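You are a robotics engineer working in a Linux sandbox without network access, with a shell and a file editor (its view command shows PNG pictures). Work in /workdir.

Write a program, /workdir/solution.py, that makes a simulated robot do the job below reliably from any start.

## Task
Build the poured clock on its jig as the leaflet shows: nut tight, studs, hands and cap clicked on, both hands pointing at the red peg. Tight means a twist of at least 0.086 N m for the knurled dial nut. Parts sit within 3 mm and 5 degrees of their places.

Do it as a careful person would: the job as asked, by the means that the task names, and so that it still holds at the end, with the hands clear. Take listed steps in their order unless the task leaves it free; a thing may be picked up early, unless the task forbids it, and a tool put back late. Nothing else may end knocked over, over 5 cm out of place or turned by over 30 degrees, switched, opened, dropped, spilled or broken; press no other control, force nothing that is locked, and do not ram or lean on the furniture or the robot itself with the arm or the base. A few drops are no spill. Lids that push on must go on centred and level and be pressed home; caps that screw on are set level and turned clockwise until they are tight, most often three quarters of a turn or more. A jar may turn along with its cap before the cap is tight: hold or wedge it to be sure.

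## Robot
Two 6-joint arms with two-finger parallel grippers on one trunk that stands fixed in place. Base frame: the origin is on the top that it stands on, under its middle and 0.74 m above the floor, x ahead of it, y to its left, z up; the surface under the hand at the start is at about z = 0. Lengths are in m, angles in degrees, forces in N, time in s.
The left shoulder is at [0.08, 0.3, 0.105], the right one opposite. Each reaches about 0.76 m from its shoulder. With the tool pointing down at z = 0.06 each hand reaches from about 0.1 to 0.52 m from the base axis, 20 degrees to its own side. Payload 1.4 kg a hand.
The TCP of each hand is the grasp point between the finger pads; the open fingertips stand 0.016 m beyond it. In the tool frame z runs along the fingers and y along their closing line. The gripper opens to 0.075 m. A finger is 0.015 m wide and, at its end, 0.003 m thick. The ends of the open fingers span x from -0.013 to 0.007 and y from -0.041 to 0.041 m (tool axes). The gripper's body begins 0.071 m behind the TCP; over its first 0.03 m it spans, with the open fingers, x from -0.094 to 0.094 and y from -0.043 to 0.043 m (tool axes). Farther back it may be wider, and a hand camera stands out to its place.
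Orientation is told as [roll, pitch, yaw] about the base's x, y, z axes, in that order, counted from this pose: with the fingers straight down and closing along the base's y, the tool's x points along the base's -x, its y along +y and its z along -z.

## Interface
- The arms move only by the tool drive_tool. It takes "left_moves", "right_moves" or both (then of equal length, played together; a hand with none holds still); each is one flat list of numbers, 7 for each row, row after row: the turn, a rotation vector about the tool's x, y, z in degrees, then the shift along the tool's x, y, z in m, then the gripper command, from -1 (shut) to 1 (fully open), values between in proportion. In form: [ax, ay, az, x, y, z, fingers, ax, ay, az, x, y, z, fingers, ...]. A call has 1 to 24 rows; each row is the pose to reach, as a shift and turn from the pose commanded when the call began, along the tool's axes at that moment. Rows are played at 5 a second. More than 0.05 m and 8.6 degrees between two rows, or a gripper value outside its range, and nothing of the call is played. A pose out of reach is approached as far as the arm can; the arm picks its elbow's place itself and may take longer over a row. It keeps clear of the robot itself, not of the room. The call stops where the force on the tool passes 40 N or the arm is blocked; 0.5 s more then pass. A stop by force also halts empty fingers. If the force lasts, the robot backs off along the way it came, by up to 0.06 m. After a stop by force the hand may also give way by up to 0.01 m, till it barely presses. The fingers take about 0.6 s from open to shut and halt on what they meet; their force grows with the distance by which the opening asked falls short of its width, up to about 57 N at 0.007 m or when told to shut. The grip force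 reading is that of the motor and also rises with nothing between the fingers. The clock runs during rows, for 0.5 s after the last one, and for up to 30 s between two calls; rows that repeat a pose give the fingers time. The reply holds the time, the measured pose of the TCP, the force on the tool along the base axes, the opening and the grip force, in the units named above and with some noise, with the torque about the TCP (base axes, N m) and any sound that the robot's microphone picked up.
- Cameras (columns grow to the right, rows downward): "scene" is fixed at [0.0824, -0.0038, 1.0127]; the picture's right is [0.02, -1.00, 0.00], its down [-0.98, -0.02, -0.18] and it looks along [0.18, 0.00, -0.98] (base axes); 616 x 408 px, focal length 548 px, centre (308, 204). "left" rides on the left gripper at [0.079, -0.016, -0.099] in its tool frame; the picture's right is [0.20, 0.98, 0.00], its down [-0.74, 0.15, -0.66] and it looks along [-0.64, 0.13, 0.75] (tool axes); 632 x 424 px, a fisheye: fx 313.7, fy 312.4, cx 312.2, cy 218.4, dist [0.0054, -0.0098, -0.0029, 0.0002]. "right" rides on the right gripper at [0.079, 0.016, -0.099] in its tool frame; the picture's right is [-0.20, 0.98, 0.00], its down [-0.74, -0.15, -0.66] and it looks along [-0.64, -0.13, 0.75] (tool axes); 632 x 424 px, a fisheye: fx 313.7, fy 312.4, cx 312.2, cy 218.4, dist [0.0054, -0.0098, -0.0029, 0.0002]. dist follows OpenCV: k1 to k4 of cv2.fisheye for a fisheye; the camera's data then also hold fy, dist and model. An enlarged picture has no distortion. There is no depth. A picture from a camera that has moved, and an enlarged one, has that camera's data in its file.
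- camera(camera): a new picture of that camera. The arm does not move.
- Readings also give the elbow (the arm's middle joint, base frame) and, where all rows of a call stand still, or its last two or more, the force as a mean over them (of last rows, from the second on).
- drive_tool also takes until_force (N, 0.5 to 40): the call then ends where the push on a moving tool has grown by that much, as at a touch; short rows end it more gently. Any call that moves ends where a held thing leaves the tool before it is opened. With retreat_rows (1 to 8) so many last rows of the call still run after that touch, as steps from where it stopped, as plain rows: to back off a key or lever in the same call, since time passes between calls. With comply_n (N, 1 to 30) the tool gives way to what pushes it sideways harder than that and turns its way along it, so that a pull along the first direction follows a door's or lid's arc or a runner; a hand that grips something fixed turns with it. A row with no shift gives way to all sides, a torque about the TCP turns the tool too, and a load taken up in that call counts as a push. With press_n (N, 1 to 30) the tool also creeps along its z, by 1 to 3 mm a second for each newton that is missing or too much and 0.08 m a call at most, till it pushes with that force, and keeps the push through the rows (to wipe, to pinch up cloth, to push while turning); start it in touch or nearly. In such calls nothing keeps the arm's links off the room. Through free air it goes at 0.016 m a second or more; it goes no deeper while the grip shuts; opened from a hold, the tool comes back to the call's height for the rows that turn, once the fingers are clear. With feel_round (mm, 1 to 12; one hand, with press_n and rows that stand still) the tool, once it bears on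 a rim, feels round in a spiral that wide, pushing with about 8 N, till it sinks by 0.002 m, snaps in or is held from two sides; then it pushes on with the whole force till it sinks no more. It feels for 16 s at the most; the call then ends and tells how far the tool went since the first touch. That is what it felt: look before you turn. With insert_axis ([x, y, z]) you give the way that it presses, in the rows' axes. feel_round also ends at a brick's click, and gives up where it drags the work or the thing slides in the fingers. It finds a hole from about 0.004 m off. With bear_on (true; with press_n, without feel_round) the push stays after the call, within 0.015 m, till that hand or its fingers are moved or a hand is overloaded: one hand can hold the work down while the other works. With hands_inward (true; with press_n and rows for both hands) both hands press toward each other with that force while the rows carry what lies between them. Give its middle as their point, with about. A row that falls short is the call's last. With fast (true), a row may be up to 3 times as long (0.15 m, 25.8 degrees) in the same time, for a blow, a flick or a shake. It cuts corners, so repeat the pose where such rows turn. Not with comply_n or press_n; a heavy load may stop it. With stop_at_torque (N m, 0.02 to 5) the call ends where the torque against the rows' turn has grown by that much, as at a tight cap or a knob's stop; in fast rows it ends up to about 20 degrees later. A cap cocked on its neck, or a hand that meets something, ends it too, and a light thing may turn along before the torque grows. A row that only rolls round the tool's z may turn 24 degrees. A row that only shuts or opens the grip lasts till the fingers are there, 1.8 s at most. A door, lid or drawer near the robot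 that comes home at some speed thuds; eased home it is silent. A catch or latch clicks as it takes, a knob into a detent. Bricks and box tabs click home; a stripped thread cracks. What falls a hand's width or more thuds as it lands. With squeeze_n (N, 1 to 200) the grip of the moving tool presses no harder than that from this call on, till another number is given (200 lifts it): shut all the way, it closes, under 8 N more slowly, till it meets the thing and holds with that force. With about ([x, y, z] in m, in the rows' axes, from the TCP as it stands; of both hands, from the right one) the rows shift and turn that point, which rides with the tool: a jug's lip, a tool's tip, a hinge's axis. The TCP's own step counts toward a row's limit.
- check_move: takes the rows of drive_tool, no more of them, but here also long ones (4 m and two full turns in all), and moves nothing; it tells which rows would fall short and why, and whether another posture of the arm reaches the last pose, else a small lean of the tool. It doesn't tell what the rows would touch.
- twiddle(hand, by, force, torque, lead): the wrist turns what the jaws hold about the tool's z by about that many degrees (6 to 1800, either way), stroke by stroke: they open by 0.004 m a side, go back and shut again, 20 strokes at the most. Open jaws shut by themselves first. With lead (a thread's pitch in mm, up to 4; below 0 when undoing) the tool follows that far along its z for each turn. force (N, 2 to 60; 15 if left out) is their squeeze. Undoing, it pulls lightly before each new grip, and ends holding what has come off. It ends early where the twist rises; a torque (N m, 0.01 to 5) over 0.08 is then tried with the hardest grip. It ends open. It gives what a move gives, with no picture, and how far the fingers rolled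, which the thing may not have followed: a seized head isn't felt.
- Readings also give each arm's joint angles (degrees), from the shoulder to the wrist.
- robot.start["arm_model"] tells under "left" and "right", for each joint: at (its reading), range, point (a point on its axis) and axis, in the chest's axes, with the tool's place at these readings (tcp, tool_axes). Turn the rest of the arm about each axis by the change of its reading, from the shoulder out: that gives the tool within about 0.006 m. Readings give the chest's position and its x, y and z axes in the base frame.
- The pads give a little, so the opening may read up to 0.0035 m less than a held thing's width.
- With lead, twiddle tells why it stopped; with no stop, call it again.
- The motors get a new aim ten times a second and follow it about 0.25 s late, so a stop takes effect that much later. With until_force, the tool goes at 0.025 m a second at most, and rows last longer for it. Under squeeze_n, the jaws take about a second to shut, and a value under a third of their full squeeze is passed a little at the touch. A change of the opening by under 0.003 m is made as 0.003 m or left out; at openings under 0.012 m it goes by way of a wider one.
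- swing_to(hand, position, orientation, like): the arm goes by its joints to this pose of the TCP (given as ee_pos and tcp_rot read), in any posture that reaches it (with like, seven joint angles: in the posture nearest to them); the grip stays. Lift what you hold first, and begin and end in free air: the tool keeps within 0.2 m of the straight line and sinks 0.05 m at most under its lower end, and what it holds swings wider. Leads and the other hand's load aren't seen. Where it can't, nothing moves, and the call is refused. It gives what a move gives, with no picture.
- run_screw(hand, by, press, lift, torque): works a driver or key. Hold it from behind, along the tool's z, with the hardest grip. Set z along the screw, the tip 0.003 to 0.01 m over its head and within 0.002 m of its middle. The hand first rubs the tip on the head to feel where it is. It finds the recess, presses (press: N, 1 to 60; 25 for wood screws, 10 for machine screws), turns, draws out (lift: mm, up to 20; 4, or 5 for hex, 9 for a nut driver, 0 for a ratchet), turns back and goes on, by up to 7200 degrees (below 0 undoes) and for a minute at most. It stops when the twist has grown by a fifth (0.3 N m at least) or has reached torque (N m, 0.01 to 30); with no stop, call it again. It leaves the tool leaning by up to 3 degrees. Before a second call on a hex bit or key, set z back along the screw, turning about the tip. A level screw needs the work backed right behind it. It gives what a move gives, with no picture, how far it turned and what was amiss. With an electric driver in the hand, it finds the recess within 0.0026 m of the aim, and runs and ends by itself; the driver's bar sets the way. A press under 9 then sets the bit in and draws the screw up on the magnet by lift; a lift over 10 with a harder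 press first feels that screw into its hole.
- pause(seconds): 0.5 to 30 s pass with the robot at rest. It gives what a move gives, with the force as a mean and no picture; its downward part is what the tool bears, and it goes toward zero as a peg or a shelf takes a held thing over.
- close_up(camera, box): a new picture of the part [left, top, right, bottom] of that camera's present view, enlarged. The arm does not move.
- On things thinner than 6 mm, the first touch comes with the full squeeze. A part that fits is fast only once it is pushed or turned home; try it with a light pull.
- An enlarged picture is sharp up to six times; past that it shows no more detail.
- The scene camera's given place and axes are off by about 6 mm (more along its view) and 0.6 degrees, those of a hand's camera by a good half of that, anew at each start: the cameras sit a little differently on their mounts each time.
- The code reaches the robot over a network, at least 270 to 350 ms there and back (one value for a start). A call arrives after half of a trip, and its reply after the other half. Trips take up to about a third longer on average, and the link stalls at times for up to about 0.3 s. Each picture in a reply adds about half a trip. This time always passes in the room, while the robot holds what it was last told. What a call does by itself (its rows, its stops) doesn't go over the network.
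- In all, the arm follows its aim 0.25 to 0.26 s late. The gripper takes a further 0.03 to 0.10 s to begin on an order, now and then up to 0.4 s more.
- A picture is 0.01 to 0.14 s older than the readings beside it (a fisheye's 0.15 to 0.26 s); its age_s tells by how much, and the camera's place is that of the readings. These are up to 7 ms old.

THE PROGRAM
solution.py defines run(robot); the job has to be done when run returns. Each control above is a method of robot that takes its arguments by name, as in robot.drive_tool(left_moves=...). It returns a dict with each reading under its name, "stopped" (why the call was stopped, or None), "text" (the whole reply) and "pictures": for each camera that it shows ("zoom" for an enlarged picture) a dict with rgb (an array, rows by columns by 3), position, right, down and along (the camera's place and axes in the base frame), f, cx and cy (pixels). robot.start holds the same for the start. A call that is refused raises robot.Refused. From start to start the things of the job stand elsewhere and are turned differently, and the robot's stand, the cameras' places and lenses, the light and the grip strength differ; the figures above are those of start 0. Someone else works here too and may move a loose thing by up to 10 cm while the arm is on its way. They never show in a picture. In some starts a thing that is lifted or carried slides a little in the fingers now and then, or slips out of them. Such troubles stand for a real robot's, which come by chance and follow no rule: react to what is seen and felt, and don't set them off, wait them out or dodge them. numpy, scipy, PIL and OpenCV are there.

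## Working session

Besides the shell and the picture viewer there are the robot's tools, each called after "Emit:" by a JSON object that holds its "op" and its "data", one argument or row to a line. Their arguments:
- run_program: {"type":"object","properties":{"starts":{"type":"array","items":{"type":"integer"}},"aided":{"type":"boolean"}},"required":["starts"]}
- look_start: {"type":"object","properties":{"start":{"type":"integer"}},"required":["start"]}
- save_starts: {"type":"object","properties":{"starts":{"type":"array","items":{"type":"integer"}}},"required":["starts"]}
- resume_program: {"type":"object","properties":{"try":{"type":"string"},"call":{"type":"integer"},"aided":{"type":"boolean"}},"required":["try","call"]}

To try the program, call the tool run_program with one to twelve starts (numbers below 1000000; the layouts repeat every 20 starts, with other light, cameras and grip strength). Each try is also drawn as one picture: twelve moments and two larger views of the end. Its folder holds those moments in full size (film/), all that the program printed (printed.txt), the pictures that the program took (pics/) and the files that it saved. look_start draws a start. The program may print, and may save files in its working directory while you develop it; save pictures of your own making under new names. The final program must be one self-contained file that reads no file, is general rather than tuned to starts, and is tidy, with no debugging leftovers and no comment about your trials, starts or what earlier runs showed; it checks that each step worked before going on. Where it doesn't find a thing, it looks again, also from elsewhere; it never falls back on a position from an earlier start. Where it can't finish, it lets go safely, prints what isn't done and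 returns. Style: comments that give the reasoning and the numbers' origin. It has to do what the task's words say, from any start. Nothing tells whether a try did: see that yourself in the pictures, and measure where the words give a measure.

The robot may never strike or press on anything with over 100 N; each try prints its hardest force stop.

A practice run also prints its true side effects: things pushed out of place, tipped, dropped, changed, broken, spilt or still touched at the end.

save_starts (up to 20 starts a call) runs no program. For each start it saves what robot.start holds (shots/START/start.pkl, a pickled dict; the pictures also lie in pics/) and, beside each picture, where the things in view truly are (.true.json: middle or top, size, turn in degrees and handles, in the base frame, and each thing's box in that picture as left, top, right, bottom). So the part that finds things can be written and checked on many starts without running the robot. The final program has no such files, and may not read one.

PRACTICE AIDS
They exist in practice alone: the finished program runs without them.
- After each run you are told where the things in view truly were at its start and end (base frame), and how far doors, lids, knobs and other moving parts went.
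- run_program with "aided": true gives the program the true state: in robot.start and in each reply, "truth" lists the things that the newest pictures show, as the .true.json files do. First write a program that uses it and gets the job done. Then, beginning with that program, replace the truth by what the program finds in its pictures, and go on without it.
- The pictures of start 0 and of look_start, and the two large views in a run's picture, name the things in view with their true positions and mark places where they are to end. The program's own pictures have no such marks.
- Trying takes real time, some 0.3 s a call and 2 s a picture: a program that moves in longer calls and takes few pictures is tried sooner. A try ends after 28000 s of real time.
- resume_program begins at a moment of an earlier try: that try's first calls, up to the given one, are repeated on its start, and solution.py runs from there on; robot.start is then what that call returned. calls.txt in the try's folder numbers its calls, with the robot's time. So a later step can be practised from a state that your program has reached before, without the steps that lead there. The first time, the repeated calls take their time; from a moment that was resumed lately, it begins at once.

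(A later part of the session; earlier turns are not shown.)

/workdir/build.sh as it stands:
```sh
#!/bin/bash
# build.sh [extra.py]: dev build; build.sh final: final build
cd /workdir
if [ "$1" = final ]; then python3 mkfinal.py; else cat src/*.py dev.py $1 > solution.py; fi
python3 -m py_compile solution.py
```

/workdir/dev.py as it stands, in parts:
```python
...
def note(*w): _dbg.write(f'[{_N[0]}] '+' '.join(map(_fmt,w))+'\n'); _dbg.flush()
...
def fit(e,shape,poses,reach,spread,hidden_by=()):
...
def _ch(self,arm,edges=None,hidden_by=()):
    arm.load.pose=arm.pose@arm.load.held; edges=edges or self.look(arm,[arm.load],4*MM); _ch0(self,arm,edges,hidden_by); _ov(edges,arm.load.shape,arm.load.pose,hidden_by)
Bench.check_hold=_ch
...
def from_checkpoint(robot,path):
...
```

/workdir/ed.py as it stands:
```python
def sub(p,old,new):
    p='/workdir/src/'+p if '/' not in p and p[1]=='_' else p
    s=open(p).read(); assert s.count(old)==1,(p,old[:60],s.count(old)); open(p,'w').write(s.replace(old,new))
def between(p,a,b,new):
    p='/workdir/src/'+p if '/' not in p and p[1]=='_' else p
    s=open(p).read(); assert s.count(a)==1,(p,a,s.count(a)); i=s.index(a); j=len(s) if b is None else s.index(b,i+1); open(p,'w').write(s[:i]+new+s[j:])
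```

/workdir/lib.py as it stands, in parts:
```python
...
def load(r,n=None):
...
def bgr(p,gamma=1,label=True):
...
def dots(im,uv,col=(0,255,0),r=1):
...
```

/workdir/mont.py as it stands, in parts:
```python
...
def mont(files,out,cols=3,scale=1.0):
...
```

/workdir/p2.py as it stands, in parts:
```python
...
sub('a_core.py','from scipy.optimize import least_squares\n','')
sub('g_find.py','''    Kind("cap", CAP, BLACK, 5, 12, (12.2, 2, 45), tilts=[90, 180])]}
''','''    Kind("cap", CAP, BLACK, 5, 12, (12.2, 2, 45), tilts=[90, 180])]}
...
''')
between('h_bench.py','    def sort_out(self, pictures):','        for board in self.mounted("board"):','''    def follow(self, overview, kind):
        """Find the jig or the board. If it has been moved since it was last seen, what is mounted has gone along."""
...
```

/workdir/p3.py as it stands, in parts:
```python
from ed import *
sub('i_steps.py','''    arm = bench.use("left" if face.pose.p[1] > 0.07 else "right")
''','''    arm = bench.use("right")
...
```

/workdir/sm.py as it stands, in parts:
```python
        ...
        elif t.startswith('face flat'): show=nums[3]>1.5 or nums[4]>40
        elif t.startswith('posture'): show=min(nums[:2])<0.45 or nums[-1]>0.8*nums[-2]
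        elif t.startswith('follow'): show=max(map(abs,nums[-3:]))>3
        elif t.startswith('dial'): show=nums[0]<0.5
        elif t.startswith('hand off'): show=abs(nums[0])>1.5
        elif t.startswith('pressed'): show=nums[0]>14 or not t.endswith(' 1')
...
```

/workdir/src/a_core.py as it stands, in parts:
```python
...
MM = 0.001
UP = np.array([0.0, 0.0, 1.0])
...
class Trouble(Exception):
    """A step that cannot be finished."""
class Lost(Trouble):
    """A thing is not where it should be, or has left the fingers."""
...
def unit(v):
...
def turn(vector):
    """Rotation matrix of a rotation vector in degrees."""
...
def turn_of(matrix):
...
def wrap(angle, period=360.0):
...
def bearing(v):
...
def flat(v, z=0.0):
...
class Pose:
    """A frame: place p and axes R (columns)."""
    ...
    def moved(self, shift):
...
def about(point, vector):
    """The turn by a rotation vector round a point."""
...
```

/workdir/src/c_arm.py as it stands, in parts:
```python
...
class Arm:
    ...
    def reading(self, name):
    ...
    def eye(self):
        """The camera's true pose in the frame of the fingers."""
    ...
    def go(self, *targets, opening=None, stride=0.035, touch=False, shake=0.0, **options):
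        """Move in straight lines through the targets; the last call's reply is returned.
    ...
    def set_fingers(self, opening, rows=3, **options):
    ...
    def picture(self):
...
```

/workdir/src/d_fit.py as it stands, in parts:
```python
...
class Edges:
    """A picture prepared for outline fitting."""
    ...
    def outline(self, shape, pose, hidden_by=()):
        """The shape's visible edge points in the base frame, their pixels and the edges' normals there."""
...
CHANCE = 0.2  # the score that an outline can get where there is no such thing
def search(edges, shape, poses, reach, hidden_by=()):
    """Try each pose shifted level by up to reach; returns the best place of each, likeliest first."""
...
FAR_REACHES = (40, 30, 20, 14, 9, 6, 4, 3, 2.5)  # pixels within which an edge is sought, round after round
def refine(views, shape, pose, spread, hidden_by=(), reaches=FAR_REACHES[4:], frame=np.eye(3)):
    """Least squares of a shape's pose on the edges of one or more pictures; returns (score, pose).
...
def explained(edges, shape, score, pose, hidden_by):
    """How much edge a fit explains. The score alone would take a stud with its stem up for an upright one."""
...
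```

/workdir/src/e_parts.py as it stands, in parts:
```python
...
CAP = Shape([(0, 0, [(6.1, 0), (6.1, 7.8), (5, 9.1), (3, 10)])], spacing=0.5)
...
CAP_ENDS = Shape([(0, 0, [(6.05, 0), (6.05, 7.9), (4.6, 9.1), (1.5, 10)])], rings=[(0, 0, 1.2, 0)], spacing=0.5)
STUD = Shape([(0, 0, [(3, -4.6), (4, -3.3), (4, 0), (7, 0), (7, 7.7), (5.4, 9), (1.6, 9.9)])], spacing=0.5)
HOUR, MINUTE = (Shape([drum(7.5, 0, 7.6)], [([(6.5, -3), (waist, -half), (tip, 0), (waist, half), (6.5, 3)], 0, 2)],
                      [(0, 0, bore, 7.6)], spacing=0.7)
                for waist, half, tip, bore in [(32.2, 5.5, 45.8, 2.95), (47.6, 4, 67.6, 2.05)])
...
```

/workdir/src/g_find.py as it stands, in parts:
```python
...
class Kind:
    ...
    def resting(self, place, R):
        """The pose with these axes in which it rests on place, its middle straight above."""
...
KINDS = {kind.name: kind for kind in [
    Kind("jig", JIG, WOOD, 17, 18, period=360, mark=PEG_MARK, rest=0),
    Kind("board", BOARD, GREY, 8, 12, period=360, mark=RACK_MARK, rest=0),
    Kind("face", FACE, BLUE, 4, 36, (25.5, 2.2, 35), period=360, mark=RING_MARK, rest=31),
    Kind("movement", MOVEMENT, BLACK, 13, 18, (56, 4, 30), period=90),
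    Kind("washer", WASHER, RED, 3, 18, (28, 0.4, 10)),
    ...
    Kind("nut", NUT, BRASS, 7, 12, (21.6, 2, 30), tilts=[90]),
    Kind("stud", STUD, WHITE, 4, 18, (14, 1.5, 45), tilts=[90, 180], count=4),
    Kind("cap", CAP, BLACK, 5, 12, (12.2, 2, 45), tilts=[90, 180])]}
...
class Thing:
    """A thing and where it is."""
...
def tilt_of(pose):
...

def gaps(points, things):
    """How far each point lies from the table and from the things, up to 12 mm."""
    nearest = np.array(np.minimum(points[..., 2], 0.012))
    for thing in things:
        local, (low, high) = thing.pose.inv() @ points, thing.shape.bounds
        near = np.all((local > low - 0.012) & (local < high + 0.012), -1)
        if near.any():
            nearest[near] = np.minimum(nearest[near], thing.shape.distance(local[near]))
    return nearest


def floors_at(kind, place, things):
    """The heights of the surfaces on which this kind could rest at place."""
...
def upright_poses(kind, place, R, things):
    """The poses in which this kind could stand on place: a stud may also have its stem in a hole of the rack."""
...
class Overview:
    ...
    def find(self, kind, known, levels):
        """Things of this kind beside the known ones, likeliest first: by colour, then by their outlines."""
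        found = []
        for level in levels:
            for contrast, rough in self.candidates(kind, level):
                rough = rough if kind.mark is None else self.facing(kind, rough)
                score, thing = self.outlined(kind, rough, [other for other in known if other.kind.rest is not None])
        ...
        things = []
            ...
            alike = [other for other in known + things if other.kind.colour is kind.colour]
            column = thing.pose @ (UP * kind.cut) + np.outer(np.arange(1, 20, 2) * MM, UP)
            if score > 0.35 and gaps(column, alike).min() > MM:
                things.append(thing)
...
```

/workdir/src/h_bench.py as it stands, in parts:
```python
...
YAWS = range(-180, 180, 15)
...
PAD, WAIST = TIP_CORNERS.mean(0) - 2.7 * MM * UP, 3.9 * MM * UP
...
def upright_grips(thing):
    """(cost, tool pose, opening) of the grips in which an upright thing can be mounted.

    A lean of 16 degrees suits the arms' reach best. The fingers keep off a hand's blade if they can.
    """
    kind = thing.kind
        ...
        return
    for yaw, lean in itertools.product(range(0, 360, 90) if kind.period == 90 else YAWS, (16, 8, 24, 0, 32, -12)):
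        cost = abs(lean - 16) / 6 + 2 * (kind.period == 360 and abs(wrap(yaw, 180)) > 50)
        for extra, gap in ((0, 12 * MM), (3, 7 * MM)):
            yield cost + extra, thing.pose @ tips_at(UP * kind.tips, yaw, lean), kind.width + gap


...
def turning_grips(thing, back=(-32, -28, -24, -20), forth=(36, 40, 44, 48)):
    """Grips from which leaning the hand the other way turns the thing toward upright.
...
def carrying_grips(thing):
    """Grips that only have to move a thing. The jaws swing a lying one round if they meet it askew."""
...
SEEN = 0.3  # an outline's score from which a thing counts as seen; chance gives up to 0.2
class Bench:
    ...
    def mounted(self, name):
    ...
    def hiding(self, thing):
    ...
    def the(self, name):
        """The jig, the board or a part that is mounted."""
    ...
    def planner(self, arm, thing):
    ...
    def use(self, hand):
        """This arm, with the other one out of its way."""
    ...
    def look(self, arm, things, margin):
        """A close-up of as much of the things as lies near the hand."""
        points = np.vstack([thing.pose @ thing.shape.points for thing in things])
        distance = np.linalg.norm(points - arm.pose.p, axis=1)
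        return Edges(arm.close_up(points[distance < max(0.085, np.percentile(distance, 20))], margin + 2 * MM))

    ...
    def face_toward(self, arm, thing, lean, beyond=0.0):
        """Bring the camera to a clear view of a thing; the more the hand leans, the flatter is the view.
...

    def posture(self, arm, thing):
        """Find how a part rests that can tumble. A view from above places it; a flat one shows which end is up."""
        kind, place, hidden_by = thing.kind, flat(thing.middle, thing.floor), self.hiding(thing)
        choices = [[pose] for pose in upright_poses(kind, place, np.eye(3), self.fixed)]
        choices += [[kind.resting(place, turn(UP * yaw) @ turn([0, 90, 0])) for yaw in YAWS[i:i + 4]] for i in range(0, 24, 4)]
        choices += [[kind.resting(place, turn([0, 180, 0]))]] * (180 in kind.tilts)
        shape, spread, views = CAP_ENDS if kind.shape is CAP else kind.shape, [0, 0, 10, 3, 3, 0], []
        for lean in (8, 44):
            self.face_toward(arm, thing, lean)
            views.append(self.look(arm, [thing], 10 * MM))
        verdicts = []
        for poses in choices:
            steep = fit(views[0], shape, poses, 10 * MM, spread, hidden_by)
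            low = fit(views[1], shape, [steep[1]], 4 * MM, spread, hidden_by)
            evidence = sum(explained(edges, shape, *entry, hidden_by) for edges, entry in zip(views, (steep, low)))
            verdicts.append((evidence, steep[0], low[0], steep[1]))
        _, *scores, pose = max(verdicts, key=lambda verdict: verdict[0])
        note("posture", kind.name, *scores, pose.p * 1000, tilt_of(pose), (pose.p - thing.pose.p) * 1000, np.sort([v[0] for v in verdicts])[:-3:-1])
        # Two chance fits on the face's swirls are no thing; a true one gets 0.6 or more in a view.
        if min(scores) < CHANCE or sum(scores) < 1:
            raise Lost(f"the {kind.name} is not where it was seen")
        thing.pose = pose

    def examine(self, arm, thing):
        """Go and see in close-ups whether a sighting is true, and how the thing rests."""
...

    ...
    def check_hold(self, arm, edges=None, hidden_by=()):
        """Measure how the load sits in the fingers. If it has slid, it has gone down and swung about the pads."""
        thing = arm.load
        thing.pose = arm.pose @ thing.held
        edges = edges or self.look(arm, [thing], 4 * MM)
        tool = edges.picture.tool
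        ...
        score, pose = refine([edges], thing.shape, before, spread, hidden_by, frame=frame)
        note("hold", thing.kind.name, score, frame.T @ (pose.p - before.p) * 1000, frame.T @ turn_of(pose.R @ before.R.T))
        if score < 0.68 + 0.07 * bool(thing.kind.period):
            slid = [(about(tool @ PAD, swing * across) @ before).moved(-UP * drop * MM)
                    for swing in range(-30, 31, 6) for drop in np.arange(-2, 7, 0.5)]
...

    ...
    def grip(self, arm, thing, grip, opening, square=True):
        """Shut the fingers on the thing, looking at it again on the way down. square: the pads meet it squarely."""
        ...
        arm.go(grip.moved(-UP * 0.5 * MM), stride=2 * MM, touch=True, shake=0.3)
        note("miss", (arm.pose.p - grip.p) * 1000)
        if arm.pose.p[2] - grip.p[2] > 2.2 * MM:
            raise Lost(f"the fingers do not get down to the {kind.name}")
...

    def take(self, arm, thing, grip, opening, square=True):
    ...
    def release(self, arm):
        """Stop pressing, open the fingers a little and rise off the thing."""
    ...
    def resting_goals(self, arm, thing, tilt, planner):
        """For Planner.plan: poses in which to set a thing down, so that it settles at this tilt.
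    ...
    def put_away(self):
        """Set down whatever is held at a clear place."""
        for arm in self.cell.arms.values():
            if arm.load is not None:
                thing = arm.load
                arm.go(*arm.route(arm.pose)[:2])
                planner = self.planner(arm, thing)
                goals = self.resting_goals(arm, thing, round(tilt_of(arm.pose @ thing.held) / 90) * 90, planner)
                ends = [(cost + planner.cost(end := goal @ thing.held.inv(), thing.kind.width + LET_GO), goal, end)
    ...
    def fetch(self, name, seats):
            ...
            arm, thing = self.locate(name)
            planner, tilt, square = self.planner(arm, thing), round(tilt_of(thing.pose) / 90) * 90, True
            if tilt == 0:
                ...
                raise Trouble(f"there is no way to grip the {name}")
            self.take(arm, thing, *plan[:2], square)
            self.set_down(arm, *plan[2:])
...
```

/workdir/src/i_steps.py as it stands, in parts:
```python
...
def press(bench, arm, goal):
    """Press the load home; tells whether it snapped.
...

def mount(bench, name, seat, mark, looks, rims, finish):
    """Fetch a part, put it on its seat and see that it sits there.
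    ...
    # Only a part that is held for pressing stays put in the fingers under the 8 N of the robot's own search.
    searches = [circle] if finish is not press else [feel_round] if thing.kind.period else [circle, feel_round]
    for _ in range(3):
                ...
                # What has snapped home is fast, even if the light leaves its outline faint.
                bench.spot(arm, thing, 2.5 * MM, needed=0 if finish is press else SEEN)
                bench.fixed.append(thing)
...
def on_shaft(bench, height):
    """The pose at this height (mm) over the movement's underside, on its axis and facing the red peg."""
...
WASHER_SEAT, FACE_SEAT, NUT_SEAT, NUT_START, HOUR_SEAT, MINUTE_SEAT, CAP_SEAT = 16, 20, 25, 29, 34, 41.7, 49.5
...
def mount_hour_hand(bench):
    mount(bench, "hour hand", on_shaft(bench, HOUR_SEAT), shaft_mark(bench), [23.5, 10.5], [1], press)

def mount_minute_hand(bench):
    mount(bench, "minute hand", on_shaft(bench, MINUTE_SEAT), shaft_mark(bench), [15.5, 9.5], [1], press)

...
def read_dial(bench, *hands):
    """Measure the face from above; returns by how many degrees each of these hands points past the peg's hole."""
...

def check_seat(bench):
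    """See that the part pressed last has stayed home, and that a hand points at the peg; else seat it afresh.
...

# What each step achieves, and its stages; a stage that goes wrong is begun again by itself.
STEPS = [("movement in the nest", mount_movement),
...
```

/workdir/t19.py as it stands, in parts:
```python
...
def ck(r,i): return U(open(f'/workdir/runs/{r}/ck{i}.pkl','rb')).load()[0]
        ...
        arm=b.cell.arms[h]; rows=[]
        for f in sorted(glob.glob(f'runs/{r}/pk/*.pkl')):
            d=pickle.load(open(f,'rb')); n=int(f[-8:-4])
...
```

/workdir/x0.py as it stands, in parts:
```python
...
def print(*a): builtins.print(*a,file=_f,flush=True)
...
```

```bash
cd /workdir && cat > t36.py <<'E'
from lib import *
import re
# yaw of a hand in the fingers just after the grip, by yaw search, against the planned offset
for d in sorted(glob.glob('runs/02[679]_*')+glob.glob('runs/03[35]_*')):
    L=open(d+'/dbg.txt').read(); r=os.path.basename(d)
    for name,shape in (('hour hand',HOUR),('minute hand',MINUTE)):
        m=re.search(r'\[(\d+)\] spot '+name+r' [\d.]+ \[([^\]]*)\][^\n]*\n\[\d+\] miss[^\n]*\n\[\d+\] width ([\d.]+)\s*\n\[(\d+)\] spot '+name+r' [\d.]+ \[([^\]]*)\]',L)
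        if not m: continue
        out=[]
        for n,pos in ((int(m[1]),m[2]),(int(m[4]),m[5])):
            p=load(r,n); e=Edges(p); P=np.array(list(map(float,pos.split())))*MM
            ty=bearing(np.cross(p.tool.R[:,1],UP))
            fs=[refine([e],shape,Pose(P,turn(UP*(ty-o))),[0,0,2,1,1,0]) for o in range(-60,61,3)] if not out else [refine([e],shape,Pose(P,turn(UP*(ty-out[0][0]-o))),[0,0,2,1,1,0]) for o in range(-18,19,3)]
            sc,Q=max(fs,key=lambda f:explained(e,shape,*f,())); pts=e.outline(shape,Q)[0]
            out.append((wrap(ty-bearing(Q.R[:,0])),sc,int((np.linalg.norm((pts-Q.p)[:,:2],axis=1)>9*MM).sum())))
        print(r[:3]+r[9:].ljust(2),name[:3],'w',m[3][:4],'%.1f -> %.1f sc %.2f blade %d'%(out[0][0],out[1][0],out[1][1],out[1][2]))
E
python3 t36.py 2>&1 | tail -40
```

```text
0266  hou w 13.3 15.0 -> 14.8 sc 0.85 blade 75
0266  min w 13.8 0.2 -> 0.1 sc 0.90 blade 64
0270  hou w 13.3 15.0 -> 16.8 sc 0.84 blade 48
0270  min w 13.7 -0.1 -> -0.8 sc 0.86 blade 78
0272  hou w 13.8 -44.9 -> -45.2 sc 0.77 blade 137
0272  min w 13.8 -45.1 -> -45.6 sc 0.85 blade 236
0273  hou w 13.0 15.0 -> 16.6 sc 0.87 blade 44
0273  min w 13.9 -0.1 -> 0.4 sc 0.89 blade 77
02917 hou w 13.2 14.9 -> 15.3 sc 0.90 blade 46
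02917 min w 13.9 -0.2 -> 0.3 sc 0.89 blade 107
02918 hou w 13.8 -44.7 -> -45.4 sc 0.79 blade 136
02918 min w 13.8 -45.0 -> -45.7 sc 0.82 blade 230
0293  hou w 13.0 14.9 -> 16.5 sc 0.86 blade 47
0293  min w 13.9 0.2 -> -0.2 sc 0.89 blade 57
0331  hou w 13.9 0.2 -> -0.3 sc 0.91 blade 69
0331  min w 13.3 -14.8 -> -14.8 sc 0.92 blade 17
03313 hou w 13.1 14.9 -> 15.3 sc 0.91 blade 49
03313 min w 13.9 -0.0 -> -0.6 sc 0.92 blade 64
03316 hou w 13.3 30.2 -> 29.6 sc 0.83 blade 18
03316 min w 13.3 15.5 -> 14.5 sc 0.89 blade 77
0337  hou w 13.9 0.1 -> -0.7 sc 0.87 blade 42
0337  min w 13.4 -14.9 -> -15.5 sc 0.78 blade 10
0339  hou w 13.2 15.1 -> 16.3 sc 0.91 blade 42
0339  min w 13.8 0.1 -> -0.5 sc 0.91 blade 111
0351  hou w 13.9 0.4 -> 0.6 sc 0.86 blade 76
0351  min w 13.3 -15.2 -> -15.1 sc 0.92 blade 16
03513 hou w 13.0 15.1 -> 25.4 sc 0.82 blade 28
03514 hou w 13.8 -44.9 -> -44.7 sc 0.84 blade 136
03514 min w 13.8 -45.3 -> -46.0 sc 0.87 blade 228
0354  hou w 13.2 30.3 -> 30.0 sc 0.89 blade 19
0354  min w 13.2 29.6 -> 30.2 sc 0.85 blade 13
```

```bash
cd /workdir
cat > p4.py <<'E'
from ed import *
sub('h_bench.py','''    A lean of 16 degrees suits the arms' reach best. The fingers keep off a hand's blade if they can.
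    """''','''    A lean of 16 degrees suits the arms' reach best. A hand's hub sits firmly between the pads only at multiples of
    45 degrees to its blade; the fingers should keep off the blade, and the camera should see it.
    """''')
sub('h_bench.py','''    for yaw, lean in itertools.product(range(0, 360, 90) if kind.period == 90 else YAWS, (16, 8, 24, 0, 32, -12)):
        cost = abs(lean - 16) / 6 + 2 * (kind.period == 360 and abs(wrap(yaw, 180)) > 50)
''','''    yaws = {0: dict.fromkeys(YAWS, 0), 90: dict.fromkeys(range(0, 360, 90), 0),
            360: {-45: 0, 0: 0.3, 45: 0.8, 135: 1, -135: 1, 180: 1, 90: 3, -90: 3}}[kind.period]
    for yaw, lean in itertools.product(yaws, (16, 8, 24, 0, 32, -12)):
        cost = abs(lean - 16) / 6 + yaws[yaw]
''')
sub('h_bench.py','''        points = np.vstack([thing.pose @ thing.shape.points for thing in things])
        distance''','''        if arm.load is not None:
            arm.load.pose = arm.pose @ arm.load.held
        points = np.vstack([thing.pose @ thing.shape.points for thing in things])
        distance''')
sub('h_bench.py','''        thing.pose = arm.pose @ thing.held
        edges = edges or self.look(arm, [thing], 4 * MM)''','''        edges = edges or self.look(arm, [thing], 4 * MM)''')
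sub('h_bench.py','''        note("hold", thing.kind.name''','''        if thing.shape in (HOUR, MINUTE):  # a hand can also spin, which only its blade shows
            spun = [refine([edges], thing.shape, pose @ Pose(R=turn(UP * spin)), spread, hidden_by, frame=frame)
                    for spin in range(-18, 19, 3)]
            score, pose = max(spun, key=lambda entry: explained(edges, thing.shape, *entry, hidden_by))
        note("hold", thing.kind.name''')
sub('h_bench.py','''            slid = [(about(tool @ PAD, swing * across) @ before).moved(-UP * drop * MM)''','''            slid = [(about(tool @ PAD, swing * across) @ pose).moved(-UP * drop * MM)''')
sub('h_bench.py','''        note("miss", (arm.pose.p - grip.p) * 1000)
''','''        if arm.pose.p[2] < grip.p[2] - 0.8 * MM:  # from so low a grip the fingertips would meet the seat first
            arm.go(grip.moved(UP * (grip.p[2] - arm.pose.p[2] - 0.5 * MM)), touch=True, shake=0.3)
        note("miss", (arm.pose.p - grip.p) * 1000)
''')
sub('g_find.py','(14, 1.5, 45), tilts=[90, 180]','(14, 2, 45), tilts=[48, 90, 180]')
sub('g_find.py','''            column = thing.pose @ (UP * kind.cut) + np.outer(np.arange(1, 20, 2) * MM, UP)
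''','''            cut = thing.pose @ (UP * kind.cut)
            column = np.array([flat(cut, z) for z in np.arange(max(cut[2] - 3 * MM, 2 * MM), cut[2] + 0.02, 2 * MM)])
''')
between('h_bench.py','    def posture(self, arm, thing):','    def examine(','''    def posture(self, arm, thing):
        """Find how a part rests that can tumble. A view from above places it; a flat one shows which end is up."""
        views = []
        for lean in (8, 44):
            self.face_toward(arm, thing, lean)
            views.append(self.look(arm, [thing], 10 * MM))
        # A true fit gets 0.6 or more in one of the views. Chance fits on the face's swirls reach a sum of 0.95, and
        # a little more where the pose is free.
        posture = Posture(thing, views, self.hiding(thing))
        evidence, *scores, pose = posture.on_floor(self.fixed)
        note("posture", thing.kind.name, *scores, pose.p * 1000, tilt_of(pose), (pose.p - thing.pose.p) * 1000, evidence)
        if sum(scores) < 1.3:
            free = posture.anyhow()
            note("NOTE free posture", *free[1:3], free[3].p * 1000, tilt_of(free[3]), free[0])
            if sum(free[1:3]) > 1.15 and free[0] > 1.25 * evidence:
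                _, *scores, pose = free
                lowest = (pose @ thing.shape.points)[:, 2].min()
                thing.floor = min(floors_at(thing.kind, pose.p, self.fixed), key=lambda z: abs(z - lowest))
        if min(scores) < CHANCE or sum(scores) < 1:
            raise Lost(f"the {thing.kind.name} is not where it was seen")
        thing.pose = pose

''')
open('/workdir/src/g_find.py','a').write('''

class Posture:
    """Fits a part that can tumble to a steep and a flat close-up. A verdict is (evidence, both scores, pose)."""

    def __init__(self, thing, views, hidden_by):
        self.kind, self.views, self.hidden_by = thing.kind, views, hidden_by
        self.shape = CAP_ENDS if thing.shape is CAP else thing.shape
        self.place = flat(thing.middle, thing.floor)

    def tipped(self, tilt):
        return [self.kind.resting(self.place, turn(UP * yaw) @ turn([0, tilt, 0])) for yaw in range(0, 360 if tilt % 180 else 1, 15)]

    def verdict(self, poses, free=False):
        """free: the tilt is fitted too, and the flat view tells how far along the steep one's line of sight it lies."""
        steep, low = self.views
        spread = [8 * free, 8 * free, 10, 3, 3, 0]
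        score, pose = fit(steep, self.shape, poses, 10 * MM, spread, self.hidden_by)
        sight = unit(pose.p - steep.picture.pose.p)
        along = [pose.moved(sight * way * MM) for way in (range(-12, 13, 3) if free else [0])]
        low_score, other = fit(low, self.shape, along, (2.5 if free else 4) * MM, spread, self.hidden_by)
        evidence = (explained(steep, self.shape, score, pose, self.hidden_by)
                    + explained(low, self.shape, low_score, other, self.hidden_by))
        if free:
            ways = np.linalg.lstsq(np.c_[sight, unit(low.picture.pose.p - other.p)], other.p - pose.p, rcond=None)[0]
            pose = pose.moved(sight * ways[0])
        return evidence, score, low_score, pose

    def on_floor(self, things):
        """The best verdict among the ways in which it rests on a level floor."""
        choices = [[pose] for pose in upright_poses(self.kind, self.place, np.eye(3), things)]
        for poses in map(self.tipped, self.kind.tilts):
            choices += [poses[i:i + 4] for i in range(0, len(poses), 4)]
        return max(map(self.verdict, choices), key=lambda verdict: verdict[0])

    def anyhow(self):
        """The best verdict at any tilt and height, as it may lean on something or be caught in a hole."""
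        poses = [pose for tilt in range(0, 181, 15) for pose in self.tipped(tilt)]
        likely = search(self.views[0], self.shape, poses, 10 * MM, self.hidden_by)[:16] + poses[:1] + poses[-1:]
        return max((self.verdict([pose], free=True) for pose in likely), key=lambda verdict: verdict[0])
''')
between('h_bench.py','''            planner, tilt, square = self.planner(arm, thing)''','''            self.take(arm, thing, *plan[:2], square)''','''            planner, tilt, square = self.planner(arm, thing), quarter_of(thing.pose), True
            if tilt == 0:
                plan = planner.plan(thing, upright_grips(thing), lambda held: [(0, seat) for seat in seats])
                if plan:
                    self.take(arm, thing, *plan[:2])
                    return arm, plan[2]
            else:
                plan = planner.plan(thing, turning_grips(thing), self.resting_goals(arm, thing, tilt - 90, planner))
            if not plan:
                self.awkward.append(flat(thing.middle))
                square = abs(thing.pose.R[2, 2]) > 0.95
                for goal_tilt in [tilt] + [90] * (not square):
                    plan = plan or planner.plan(thing, carrying_grips(thing), self.resting_goals(arm, thing, goal_tilt, planner))
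            if not plan:
                raise Trouble(f"there is no way to grip the {name}")
''')
sub('h_bench.py','round(tilt_of(arm.pose @ thing.held) / 90) * 90','quarter_of(arm.pose @ thing.held)')
sub('g_find.py','''def gaps(points, things):''','''def quarter_of(pose):
    """The tilt in whole quarter turns; up to 55 degrees the hand can lean far enough to take a thing as upright."""
    return 0 if tilt_of(pose) < 55 else 90 if tilt_of(pose) < 135 else 180


def gaps(points, things):''')
sub('dev.py',"arm.load.pose=arm.pose@arm.load.held; edges=","edges=")
E
python3 p4.py && ./build.sh full.py && cat > t37.py <<'E'
from t19 import *
import time,re
for r,i in (('035_start10',12),('035_start16',12),('035_start4',12)):
    b=ck(r,i); L=open(f'runs/{r}/dbg.txt').read()
    ns=[int(f[-8:-4]) for f in sorted(glob.glob(f'runs/{r}/pk/*.pkl'))]
    seen=set()
    for m in re.finditer(r'\[(\d+)\] posture stud ([\d.]+) ([\d.]+) \[([^\]]*)\] ([\d.]+) \[([^\]]*)\]',L):
        n=int(m[1]); v=lambda s:np.array(list(map(float,s.split())))*MM
        P=v(m[4])-v(m[6]); key=tuple(np.round(P[:2]/.012))
        if float(m[2])+float(m[3])>1.3 or key in seen: continue
        seen.add(key)
        views=[Edges(load(r,k)) for k in (ns[ns.index(n)-1],n)]
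        fl=floors_at(KINDS['stud'],P,[t for t in b.fixed if t.kind.name!='stud'])
        t=Thing(KINDS['stud'],Pose(P),min(fl,key=lambda z:abs(z-P[2]+.003))); t0=time.time()
        po=Posture(t,views,[o for o in b.fixed if o.kind.name!='stud'])
        a=po.on_floor(b.fixed); t1=time.time(); c=po.anyhow()
        print(r[9:],n,'floor %.0f|'%(t.floor*1e3),*['%.0f %.2f %.2f %s t%.0f |'%(*x[:3],np.round(x[3].p*1e3),tilt_of(x[3])) for x in (a,c)],'%.0fs %.0fs'%(t1-t0,time.time()-t1))
E
python3 t37.py 2>&1 | tail -30
```

```text
10 520 floor 43| 40 0.39 0.16 [225. -14.  53.] t180 | 98 0.41 0.46 [229.  -8.  42.] t179 | 3s 10s
10 602 floor 18| 49 0.42 0.24 [ 246. -292.   24.] t90 | 84 0.56 0.39 [ 246. -290.   18.] t33 | 4s 9s
10 608 floor 43| 135 0.50 0.42 [276.  60.  53.] t180 | 197 0.74 0.89 [277.  62.  42.] t2 | 4s 9s
10 616 floor 43| 116 0.53 0.32 [298. -59.  53.] t180 | 188 0.74 0.82 [300. -58.  42.] t3 | 4s 9s
10 711 floor 0| -2 0.25 0.14 [255. 384.   5.] t48 | 14 0.24 0.25 [257. 386.   4.] t76 | 3s 9s
16 434 floor 9| 178 0.88 0.64 [ 236. -138.   14.] t48 | 174 0.88 0.62 [ 236. -138.   14.] t49 | 3s 9s
16 583 floor 9| 146 0.74 0.40 [ 254. -131.   16.] t90 | 153 0.77 0.40 [ 255. -131.   15.] t91 | 3s 9s
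16 670 floor 43| 41 0.41 0.15 [258. -18.  53.] t180 | 130 0.45 0.57 [263. -12.  42.] t177 | 3s 9s
16 678 floor 0| 3 0.21 0.21 [349. 397.   7.] t90 | 16 0.41 0.11 [351. 402.  -2.] t41 | 4s 9s
16 775 floor 0| 3 0.25 0.17 [147. 423.   5.] t48 | 12 0.26 0.21 [151. 426.   3.] t74 | 3s 9s
16 870 floor 0| 17 0.31 0.20 [323. 192.   5.] t48 | 31 0.35 0.25 [328. 192.  -1.] t44 | 3s 9s
4 493 floor 9| 157 0.72 0.56 [ 252. -189.   16.] t90 | 178 0.73 0.67 [ 253. -189.   16.] t90 | 4s 9s
4 599 floor 43| 65 0.44 0.20 [257.  34.  53.] t180 | 118 0.46 0.50 [262.  40.  41.] t178 | 4s 10s
4 611 floor 9| 160 0.65 0.47 [ 205. -213.   16.] t90 | 82 0.43 0.51 [ 209. -217.    9.] t32 | 4s 10s
4 688 floor 43| 142 0.56 0.39 [262. 159.  53.] t180 | 193 0.74 0.83 [263. 158.  43.] t3 | 4s 10s
4 697 floor 0| 181 0.76 0.52 [121. -48.   7.] t90 | 190 0.77 0.56 [121. -48.   6.] t90 | 4s 10s
4 732 floor 9| 105 0.44 0.37 [ 243. -100.   16.] t90 | 173 0.67 0.75 [249. -94.  15.] t91 | 4s 10s
```

```bash
cd /workdir && cat > t38.py <<'E'
from t19 import *
r='035_start10'; b=ck(r,12)
ps=[load(r,k) for k in (597,602)]; views=[Edges(p) for p in ps]
t=Thing(KINDS['stud'],Pose([.2412,-.2877,.018]),.0175)
po=Posture(t,views,[o for o in b.fixed if o.kind.name!='stud'])
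vs=sorted((po.verdict([p],True) for tl in range(15,120,15) for p in po.tipped(tl) if abs(wrap(bearing(p.R[:,2])-135))<80),key=lambda v:-v[0])
for v in vs[:4]: print('%.0f %.2f %.2f'%v[:3],v[3].p*1e3,tilt_of(v[3]),bearing(v[3].R[:,2]))
ims=[]
for p,e in zip(ps,views):
    ims.append(bgr(p)); im=bgr(p); dots(im,e.outline(STUD,vs[0][3])[1],(0,255,0)); ims.append(im)
mont(ims,'v/a.png',4,.55)
E
python3 t38.py
```

```text
79 0.50 0.38 [ 247.56 -291.19   17.55] 28.24845081728957 -150.35865614482017
78 0.46 0.42 [ 246.44 -290.38   18.25] 30.54562822076518 -167.01600016757888
69 0.49 0.42 [ 249.03 -293.88   19.18] 62.53755340238293 149.0796442610375
68 0.51 0.42 [ 246.68 -291.26   19.31] 44.5393664179411 -177.9437320713504
```

View /workdir/v/a.png

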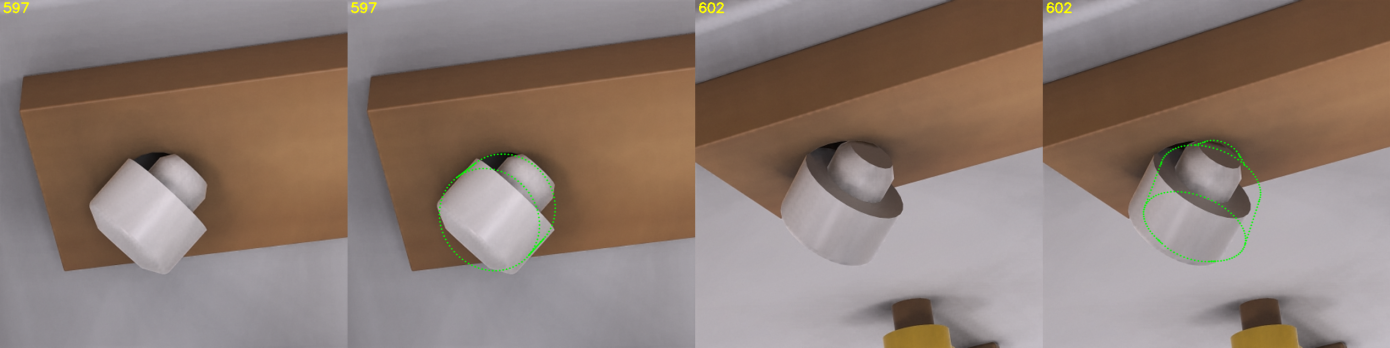

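```bash
cd /workdir && cat > t38.py <<'E'
from t19 import *
r='035_start10'; b=ck(r,12)
ps=[load(r,k) for k in (597,602)]; views=[Edges(p) for p in ps]
t=Thing(KINDS['stud'],Pose([.2412,-.2877,.018]),.0175)
po=Posture(t,views,[o for o in b.fixed if o.kind.name!='stud'])
vs=sorted((po.verdict([p],True) for tl in range(45,100,15) for p in po.tipped(tl) if abs(wrap(bearing(p.R[:,2])+120))<70),key=lambda v:-v[0])
for v in vs[:4]: print('%.0f %.2f %.2f'%v[:3],v[3].p*1e3,'%.0f %.0f'%(tilt_of(v[3]),bearing(v[3].R[:,2])))
ims=[]
for p,e in zip(ps,views):
    P=fit(e,STUD,[vs[0][3]],3*MM,[3,3,3,3,3,0])[1]
    im=cv2.resize(bgr(p),None,fx=2,fy=2); uv=e.outline(STUD,P)[1]*2+.5; dots(im,uv,(0,255,0)); c=uv.mean(0).astype(int); ims.append(im[c[1]-280:c[1]+280,c[0]-280:c[0]+280].copy())
mont(ims,'v/a.png',4,.9)
E
python3 t38.py
```

```text
159 0.52 0.69 [ 245.19 -289.59   19.24] 57 -65
121 0.34 0.69 [ 244.55 -289.15   19.51] 61 -71
81 0.28 0.55 [ 243.42 -289.09   20.15] 48 -62
68 0.51 0.42 [ 246.68 -291.26   19.31] 45 -178
```

View /workdir/v/a.png

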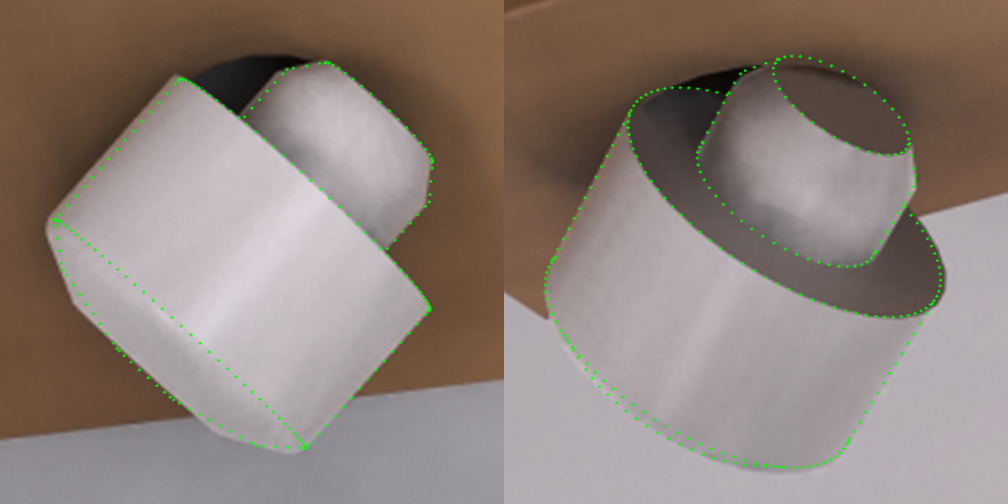

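```bash
cd /workdir && cat > p5.py <<'E'
from ed import *
between('g_find.py','''        likely = search(self.views[0]''',None,'''        likely = []
        for edges in self.views:
            fits = [refine([edges], self.shape, pose, [10, 10, 10, 3, 3, 0], self.hidden_by, FAR_REACHES[3:])
                    for pose in search(edges, self.shape, poses, 13 * MM, self.hidden_by)[:40]]
            fits.sort(key=lambda entry: -explained(edges, self.shape, *entry, self.hidden_by))
            likely += [self.kind.resting(self.place, pose.R) for _, pose in fits[:5]]
        return max((self.verdict([pose], free=True) for pose in likely + poses[:1]), key=lambda verdict: verdict[0])
''')
E
python3 p5.py; python3 t37.py 2>&1 | tail -30 | cut -d'|' -f1,3,4
```

```text
10 520 floor 43| 124 0.46 0.52 [229.  -8.  42.] t177 | 4s 16s
10 602 floor 18| 157 0.52 0.68 [ 245. -290.   19.] t58 | 4s 15s
10 608 floor 43| 203 0.75 0.89 [277.  62.  42.] t3 | 4s 15s
10 616 floor 43| 191 0.74 0.82 [300. -58.  42.] t3 | 4s 14s
10 711 floor 0| 45 0.16 0.39 [251. 387.   0.] t57 | 4s 14s
16 434 floor 9| 180 0.89 0.65 [ 236. -138.   14.] t49 | 4s 14s
16 583 floor 9| 152 0.77 0.41 [ 255. -131.   15.] t91 | 4s 13s
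16 670 floor 43| 131 0.45 0.57 [263. -12.  42.] t177 | 4s 15s
16 678 floor 0| 23 0.46 0.11 [351. 401.  -2.] t41 | 4s 13s
16 775 floor 0| 21 0.23 0.30 [151. 426.   2.] t74 | 4s 13s
16 870 floor 0| 47 0.46 0.25 [327. 192.  -1.] t40 | 4s 13s
4 493 floor 9| 176 0.73 0.66 [ 253. -189.   16.] t90 | 4s 14s
4 599 floor 43| 120 0.46 0.51 [262.  41.  41.] t178 | 4s 15s
4 611 floor 9| 196 0.66 0.66 [ 207. -213.   14.] t91 | 4s 14s
4 688 floor 43| 195 0.74 0.84 [263. 158.  43.] t2 | 4s 14s
4 697 floor 0| 193 0.76 0.58 [121. -48.   6.] t90 | 4s 14s
4 732 floor 9| 152 0.58 0.72 [249. -94.  15.] t94 | 4s 14s
```

```bash
cd /workdir && cat > p6.py <<'E'
from ed import *
sub('h_bench.py','''        # A true fit gets 0.6 or more in one of the views. Chance fits on the face's swirls reach a sum of 0.95, and
        # a little more where the pose is free.
''','''        # The two scores of a true fit mostly add up to 1.3 or more; chance on the face's swirls stays under 1.
''')
sub('h_bench.py','if sum(free[1:3]) > 1.15 and free[0] > 1.25 * evidence:','if free[0] > 1.25 * evidence:')
E
python3 p6.py; cat > e32.py <<'E'
def run(robot):
    bench=from_checkpoint(robot,'/workdir/runs/035_start13/ck14.pkl'); _N[0]=553
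    h=bench.loose['hour hand'].pop(0); h.pose=on_shaft(bench,HOUR_SEAT); h.floor=h.pose.p[2]; bench.fixed.append(h)
    arm=bench.use('right'); arm.aim=None; arm.opening=0.023; bench.cell.unsnapped=0
    err=read_dial(bench,h)[0]; seat=about(h.pose.p,-UP*err)@h.pose
    plan=bench.planner(arm,h).plan(h,upright_grips(h),lambda held:[(0,seat)])
    bench.grip(arm,h,*plan[:2]); P=arm.pose; y=P.R[:,1]; x=np.cross(y,UP); c=h.pose.p
    def t(name,Q):
        arm.go(Q,touch=True); arm.set_fingers(0,2)
        note('X',name,(arm.pose.p-P.p)*1000,turn_of(arm.pose.R@P.R.T),arm.reading('wrist_force'),bench.cell.unsnapped)
        return bench.cell.unsnapped
    for name,Q in [('up3',P.moved(UP*.003)),('up6',P.moved(UP*.006)),('back',P),('roll4',(about(c,x*4)@P).moved(UP*.001)),('roll-4',(about(c,-x*4)@P).moved(UP*.001)),('side3',P.moved(y*.003+UP*.001)),('side-3',P.moved(-y*.003+UP*.001)),('pitch5',(about(c,y*5)@P).moved(UP*.001))]:
        if t(name,Q): break
    bench.look(arm,[h,bench.the('nut')],.01)
E
./build.sh e32.py
```

```text
(no output)
```

Emit:
{"op": "resume_program", "data": {
  "try": "035_start13",
  "call": 553
}}

```text
start 13: the program ran to its end; ended at 1401 s after 30 calls; force stops 0; side effects: ck hour is still touched; picture: runs/036_start13/film.png
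truly, at the start (base frame, m): clock jig middle [0.334, 0.001, 0.023], turned -96.0 degrees; clock movement middle [0.314, -0.172, 0.036], turned 166.0 degrees; rubber washer middle [0.306, -0.249, 0.018], turned -85.0 degrees; poured clock face middle [0.312, 0.281, 0.034], turned -53.0 degrees; knurled dial nut middle [0.274, -0.365, 0.013], turned -132.0 degrees; hour stud middle [0.278, -0.159, 0.016], turned 175.0 degrees; hour stud middle [0.241, -0.202, 0.02], turned -85.0 degrees; hour stud middle [0.27, -0.25, 0.016], turned 153.0 degrees; hour stud middle [0.229, -0.302, 0.016], turned -150.0 degrees; short hour hand middle [0.39, -0.242, 0.02], turned -85.0 degrees; long minute hand middle [0.381, -0.298, 0.02], turned -85.0 degrees; centre cap middle [0.331, -0.356, 0.014], turned 7.0 degrees; clock face board middle [0.312, 0.281, 0.016], turned -53.0 degrees; clock parts board middle [0.326, -0.248, 0.011], turned -85.0 degrees; purple t-shirt middle [0.568, 0.397, 0.035], its own corners (two of the hem, then the upper outer ends) [[0.649, 0.392, 0.002], [0.573, 0.374, 0.001], [0.552, 0.495, 0.001], [0.629, 0.324, 0.003]], the middle of its top edge [0.476, 0.45, 0.002], 17% lying open; pair of blue shorts middle [0.583, -0.434, 0.034], its own corners (two of the hem, then the upper outer ends) [[0.629, -0.444, 0.001], [0.62, -0.315, 0.001], [0.516, -0.316, 0.006], [0.49, -0.464, 0.002]], the middle of its top edge [0.563, -0.358, 0.001], 18% lying open
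truly, at the end (base frame, m): clock jig middle [0.334, 0.001, 0.023], turned -96.0 degrees; clock movement middle [0.334, 0.002, 0.047], turned -96.0 degrees; poured clock face middle [0.334, 0.002, 0.043], turned -96.0 degrees; knurled dial nut middle [0.334, 0.002, 0.049], turned -95.0 degrees; hour stud middle [0.328, -0.057, 0.049], turned 10.0 degrees; hour stud middle [0.341, 0.062, 0.046], turned -67.0 degrees; hour stud middle [0.394, -0.004, 0.047], turned -180.0 degrees; hour stud middle [0.275, 0.009, 0.049], turned -138.0 degrees; short hour hand middle [0.353, -0.003, 0.058], turned -106.0 degrees; long minute hand middle [0.381, -0.298, 0.02], turned -85.0 degrees; clock face board middle [0.312, 0.281, 0.016], turned -53.0 degrees; clock leaflet middle [0.593, 0.044, 0.133], turned -95.0 degrees; clock parts board middle [0.326, -0.247, 0.011], turned -85.0 degrees; purple t-shirt middle [0.568, 0.397, 0.035], its own corners (two of the hem, then the upper outer ends) [[0.649, 0.392, 0.002], [0.573, 0.374, 0.001], [0.552, 0.495, 0.001], [0.629, 0.324, 0.003]], the middle of its top edge [0.476, 0.45, 0.002], 17% lying open
```

```bash
cd /workdir && cut -c1-140 $(ls -d runs/036*)/dbg.txt
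```

```text
[557] dial face 0.88 [337.1   0.1  38. ] -6.47
[557] dial hour hand 0.83 [336.9  -0.7  52. ] -15.96
[559] plan hour hand 1.10 (335,-2,72 y29 l16) 27.00 (335,-2,72 y39 l16)
[562] spot hour hand 0.81 [335.9   1.4  52. ] 0.00 [-1.   2.1  0. ]
[564] miss [-1.1  0.4  0.4]
[565] width 13.90
[566] spot hour hand 0.73 [335.7   1.9  52. ] 0.00 [ 0.2 -0.3  0. ]
[568] X up3 [-0.3  0.6  2.9] [-0.1  0.   0.1] [-2.6 -4.1 -1.1] 0
[570] X up6 [-0.6  0.4  5.3] [-0.2  0.1  0.1] [-1.4 -2.1 -3.3] 0
[572] X back [-1.3 -0.2  0.4] [-0.3  0.2  0.1] [0.4 0.8 0.7] 0
[574] X roll4 [ 0.3 -2.5  1. ] [2.6 1.6 0.1] [2.9 4.7 2.8] 0
[576] X roll-4 [-1.5  1.7  2.6] [-3.2 -1.8  0.5] [-2.3 -5.2 -0.1] 0
[578] X side3 [-1.5  1.2  0.7] [-0.6 -0.1  0.1] [-0.6 -1.9 -1.8] 0
[580] X side-3 [ 0.5 -1.   0.1] [-0.   0.2 -0.1] [ 1.8  3.1 -0.5] 0
[582] X pitch5 [1.6 0.7 1.9] [-2.6  4.  -0.1] [-4.5 -3.2 -2. ] 0
```

```bash
cd /workdir
cat > p7.py <<'E'
from ed import *
sub('i_steps.py','''def mount(bench, name, seat, mark, looks, rims, finish):''','''def point_and_press(bench, arm, goal):
    """A hand cannot be turned once it is home, so its blade gets a last look while the hub is free on the shaft."""
    hand = arm.load
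    wanted = bearing((goal @ hand.held).R[:, 0])
    for _ in range(3):
        bench.check_hold(arm, hidden_by=bench.mounted("face"))
        error = wrap(bearing(hand.pose.R[:, 0]) - wanted)
        note("blade off by", error)
        if abs(error) < 1:
            break
        goal = about(hand.pose.p, -UP * error) @ Pose(flat(arm.pose.p, goal.p[2]), arm.pose.R)
        arm.go(goal.moved(UP * 1.5 * MM), touch=True, shake=0.3)
    return press(bench, arm, goal)


def mount(bench, name, seat, mark, looks, rims, finish):''')
sub('i_steps.py','''[circle] if finish is not press else [feel_round] if thing.kind.period else [circle, feel_round]''',
 '''{press: [circle, feel_round], point_and_press: [feel_round]}.get(finish, [circle])''')
sub('i_steps.py','needed=0 if finish is press else SEEN','needed=SEEN if bench.cell.unsnapped else 0')
sub('i_steps.py','[23.5, 10.5], [1], press)','[23.5, 10.5], [1], point_and_press)')
sub('i_steps.py','[15.5, 9.5], [1], press)','[15.5, 9.5], [1], point_and_press)')
between('i_steps.py','def check_seat(bench):','# What each step achieves','''def seat_afresh(bench, thing, angle):
    """Take a pressed part again, ease it up by 2.5 mm, which frees it but keeps it on its pin, turn it and press it."""
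    arm, seat = bench.use("right"), about(thing.pose.p, UP * angle) @ thing.pose
    plan = bench.planner(arm, thing).plan(thing, upright_grips(thing), lambda held: [(0, seat)])
    if plan:
        bench.grip(arm, thing, *plan[:2])
        goal = about(thing.pose.p, UP * angle) @ arm.pose
        arm.go(arm.pose.moved(UP * 2.5 * MM), goal.moved(UP * 2.5 * MM), touch=True, shake=0.3)
        press(bench, arm, goal)
        bench.release(arm)
        thing.pose = seat


def check_seat(bench):
    """See that the part pressed last has stayed home, and that a hand points at the peg.

    The peg has a degree of play in the face, so a hand that is over 3.5 degrees off the face's hole is set again.
    """
    thing = bench.fixed[-1]
    for allowed in (3.5, 3.5, 5):
        error = read_dial(bench, thing)[0] if thing.kind.period else 0
        note("hand off by", float(error), bench.cell.unsnapped)
        if abs(error) < allowed and not bench.cell.unsnapped:
            return
        if allowed < 5:
            seat_afresh(bench, thing, -error)
    raise Trouble(f"the {thing.kind.name} does not sit as it should")


def check_hands(bench):
    errors = read_dial(bench, bench.the("hour hand"), bench.the("minute hand"))
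    if max(map(abs, errors)) > 5:
        raise Trouble("a hand has turned away from the peg")


''')
sub('h_bench.py','''            if arm.load is not None:
                thing = arm.load
                arm.go''','''            if arm.load in self.fixed:
                self.release(arm)
            elif arm.load is not None:
                thing = arm.load
                arm.go''')
sub('h_bench.py','''"""Set down whatever is held at a clear place."""''','''"""Let go of whatever is held; a loose thing is set down at a clear place."""''')
s=open('/workdir/sm.py').read()
s=s.replace("elif t.startswith('hand off')","elif t.startswith(('hand off','blade off'))").replace("show=min(nums[:2])<0.45 or nums[-1]>0.8*nums[-2]","show=sum(nums[:2])<1.25")
open('/workdir/sm.py','w').write(s)
E
python3 p7.py && ./build.sh full.py
```

```text
(no output)
```

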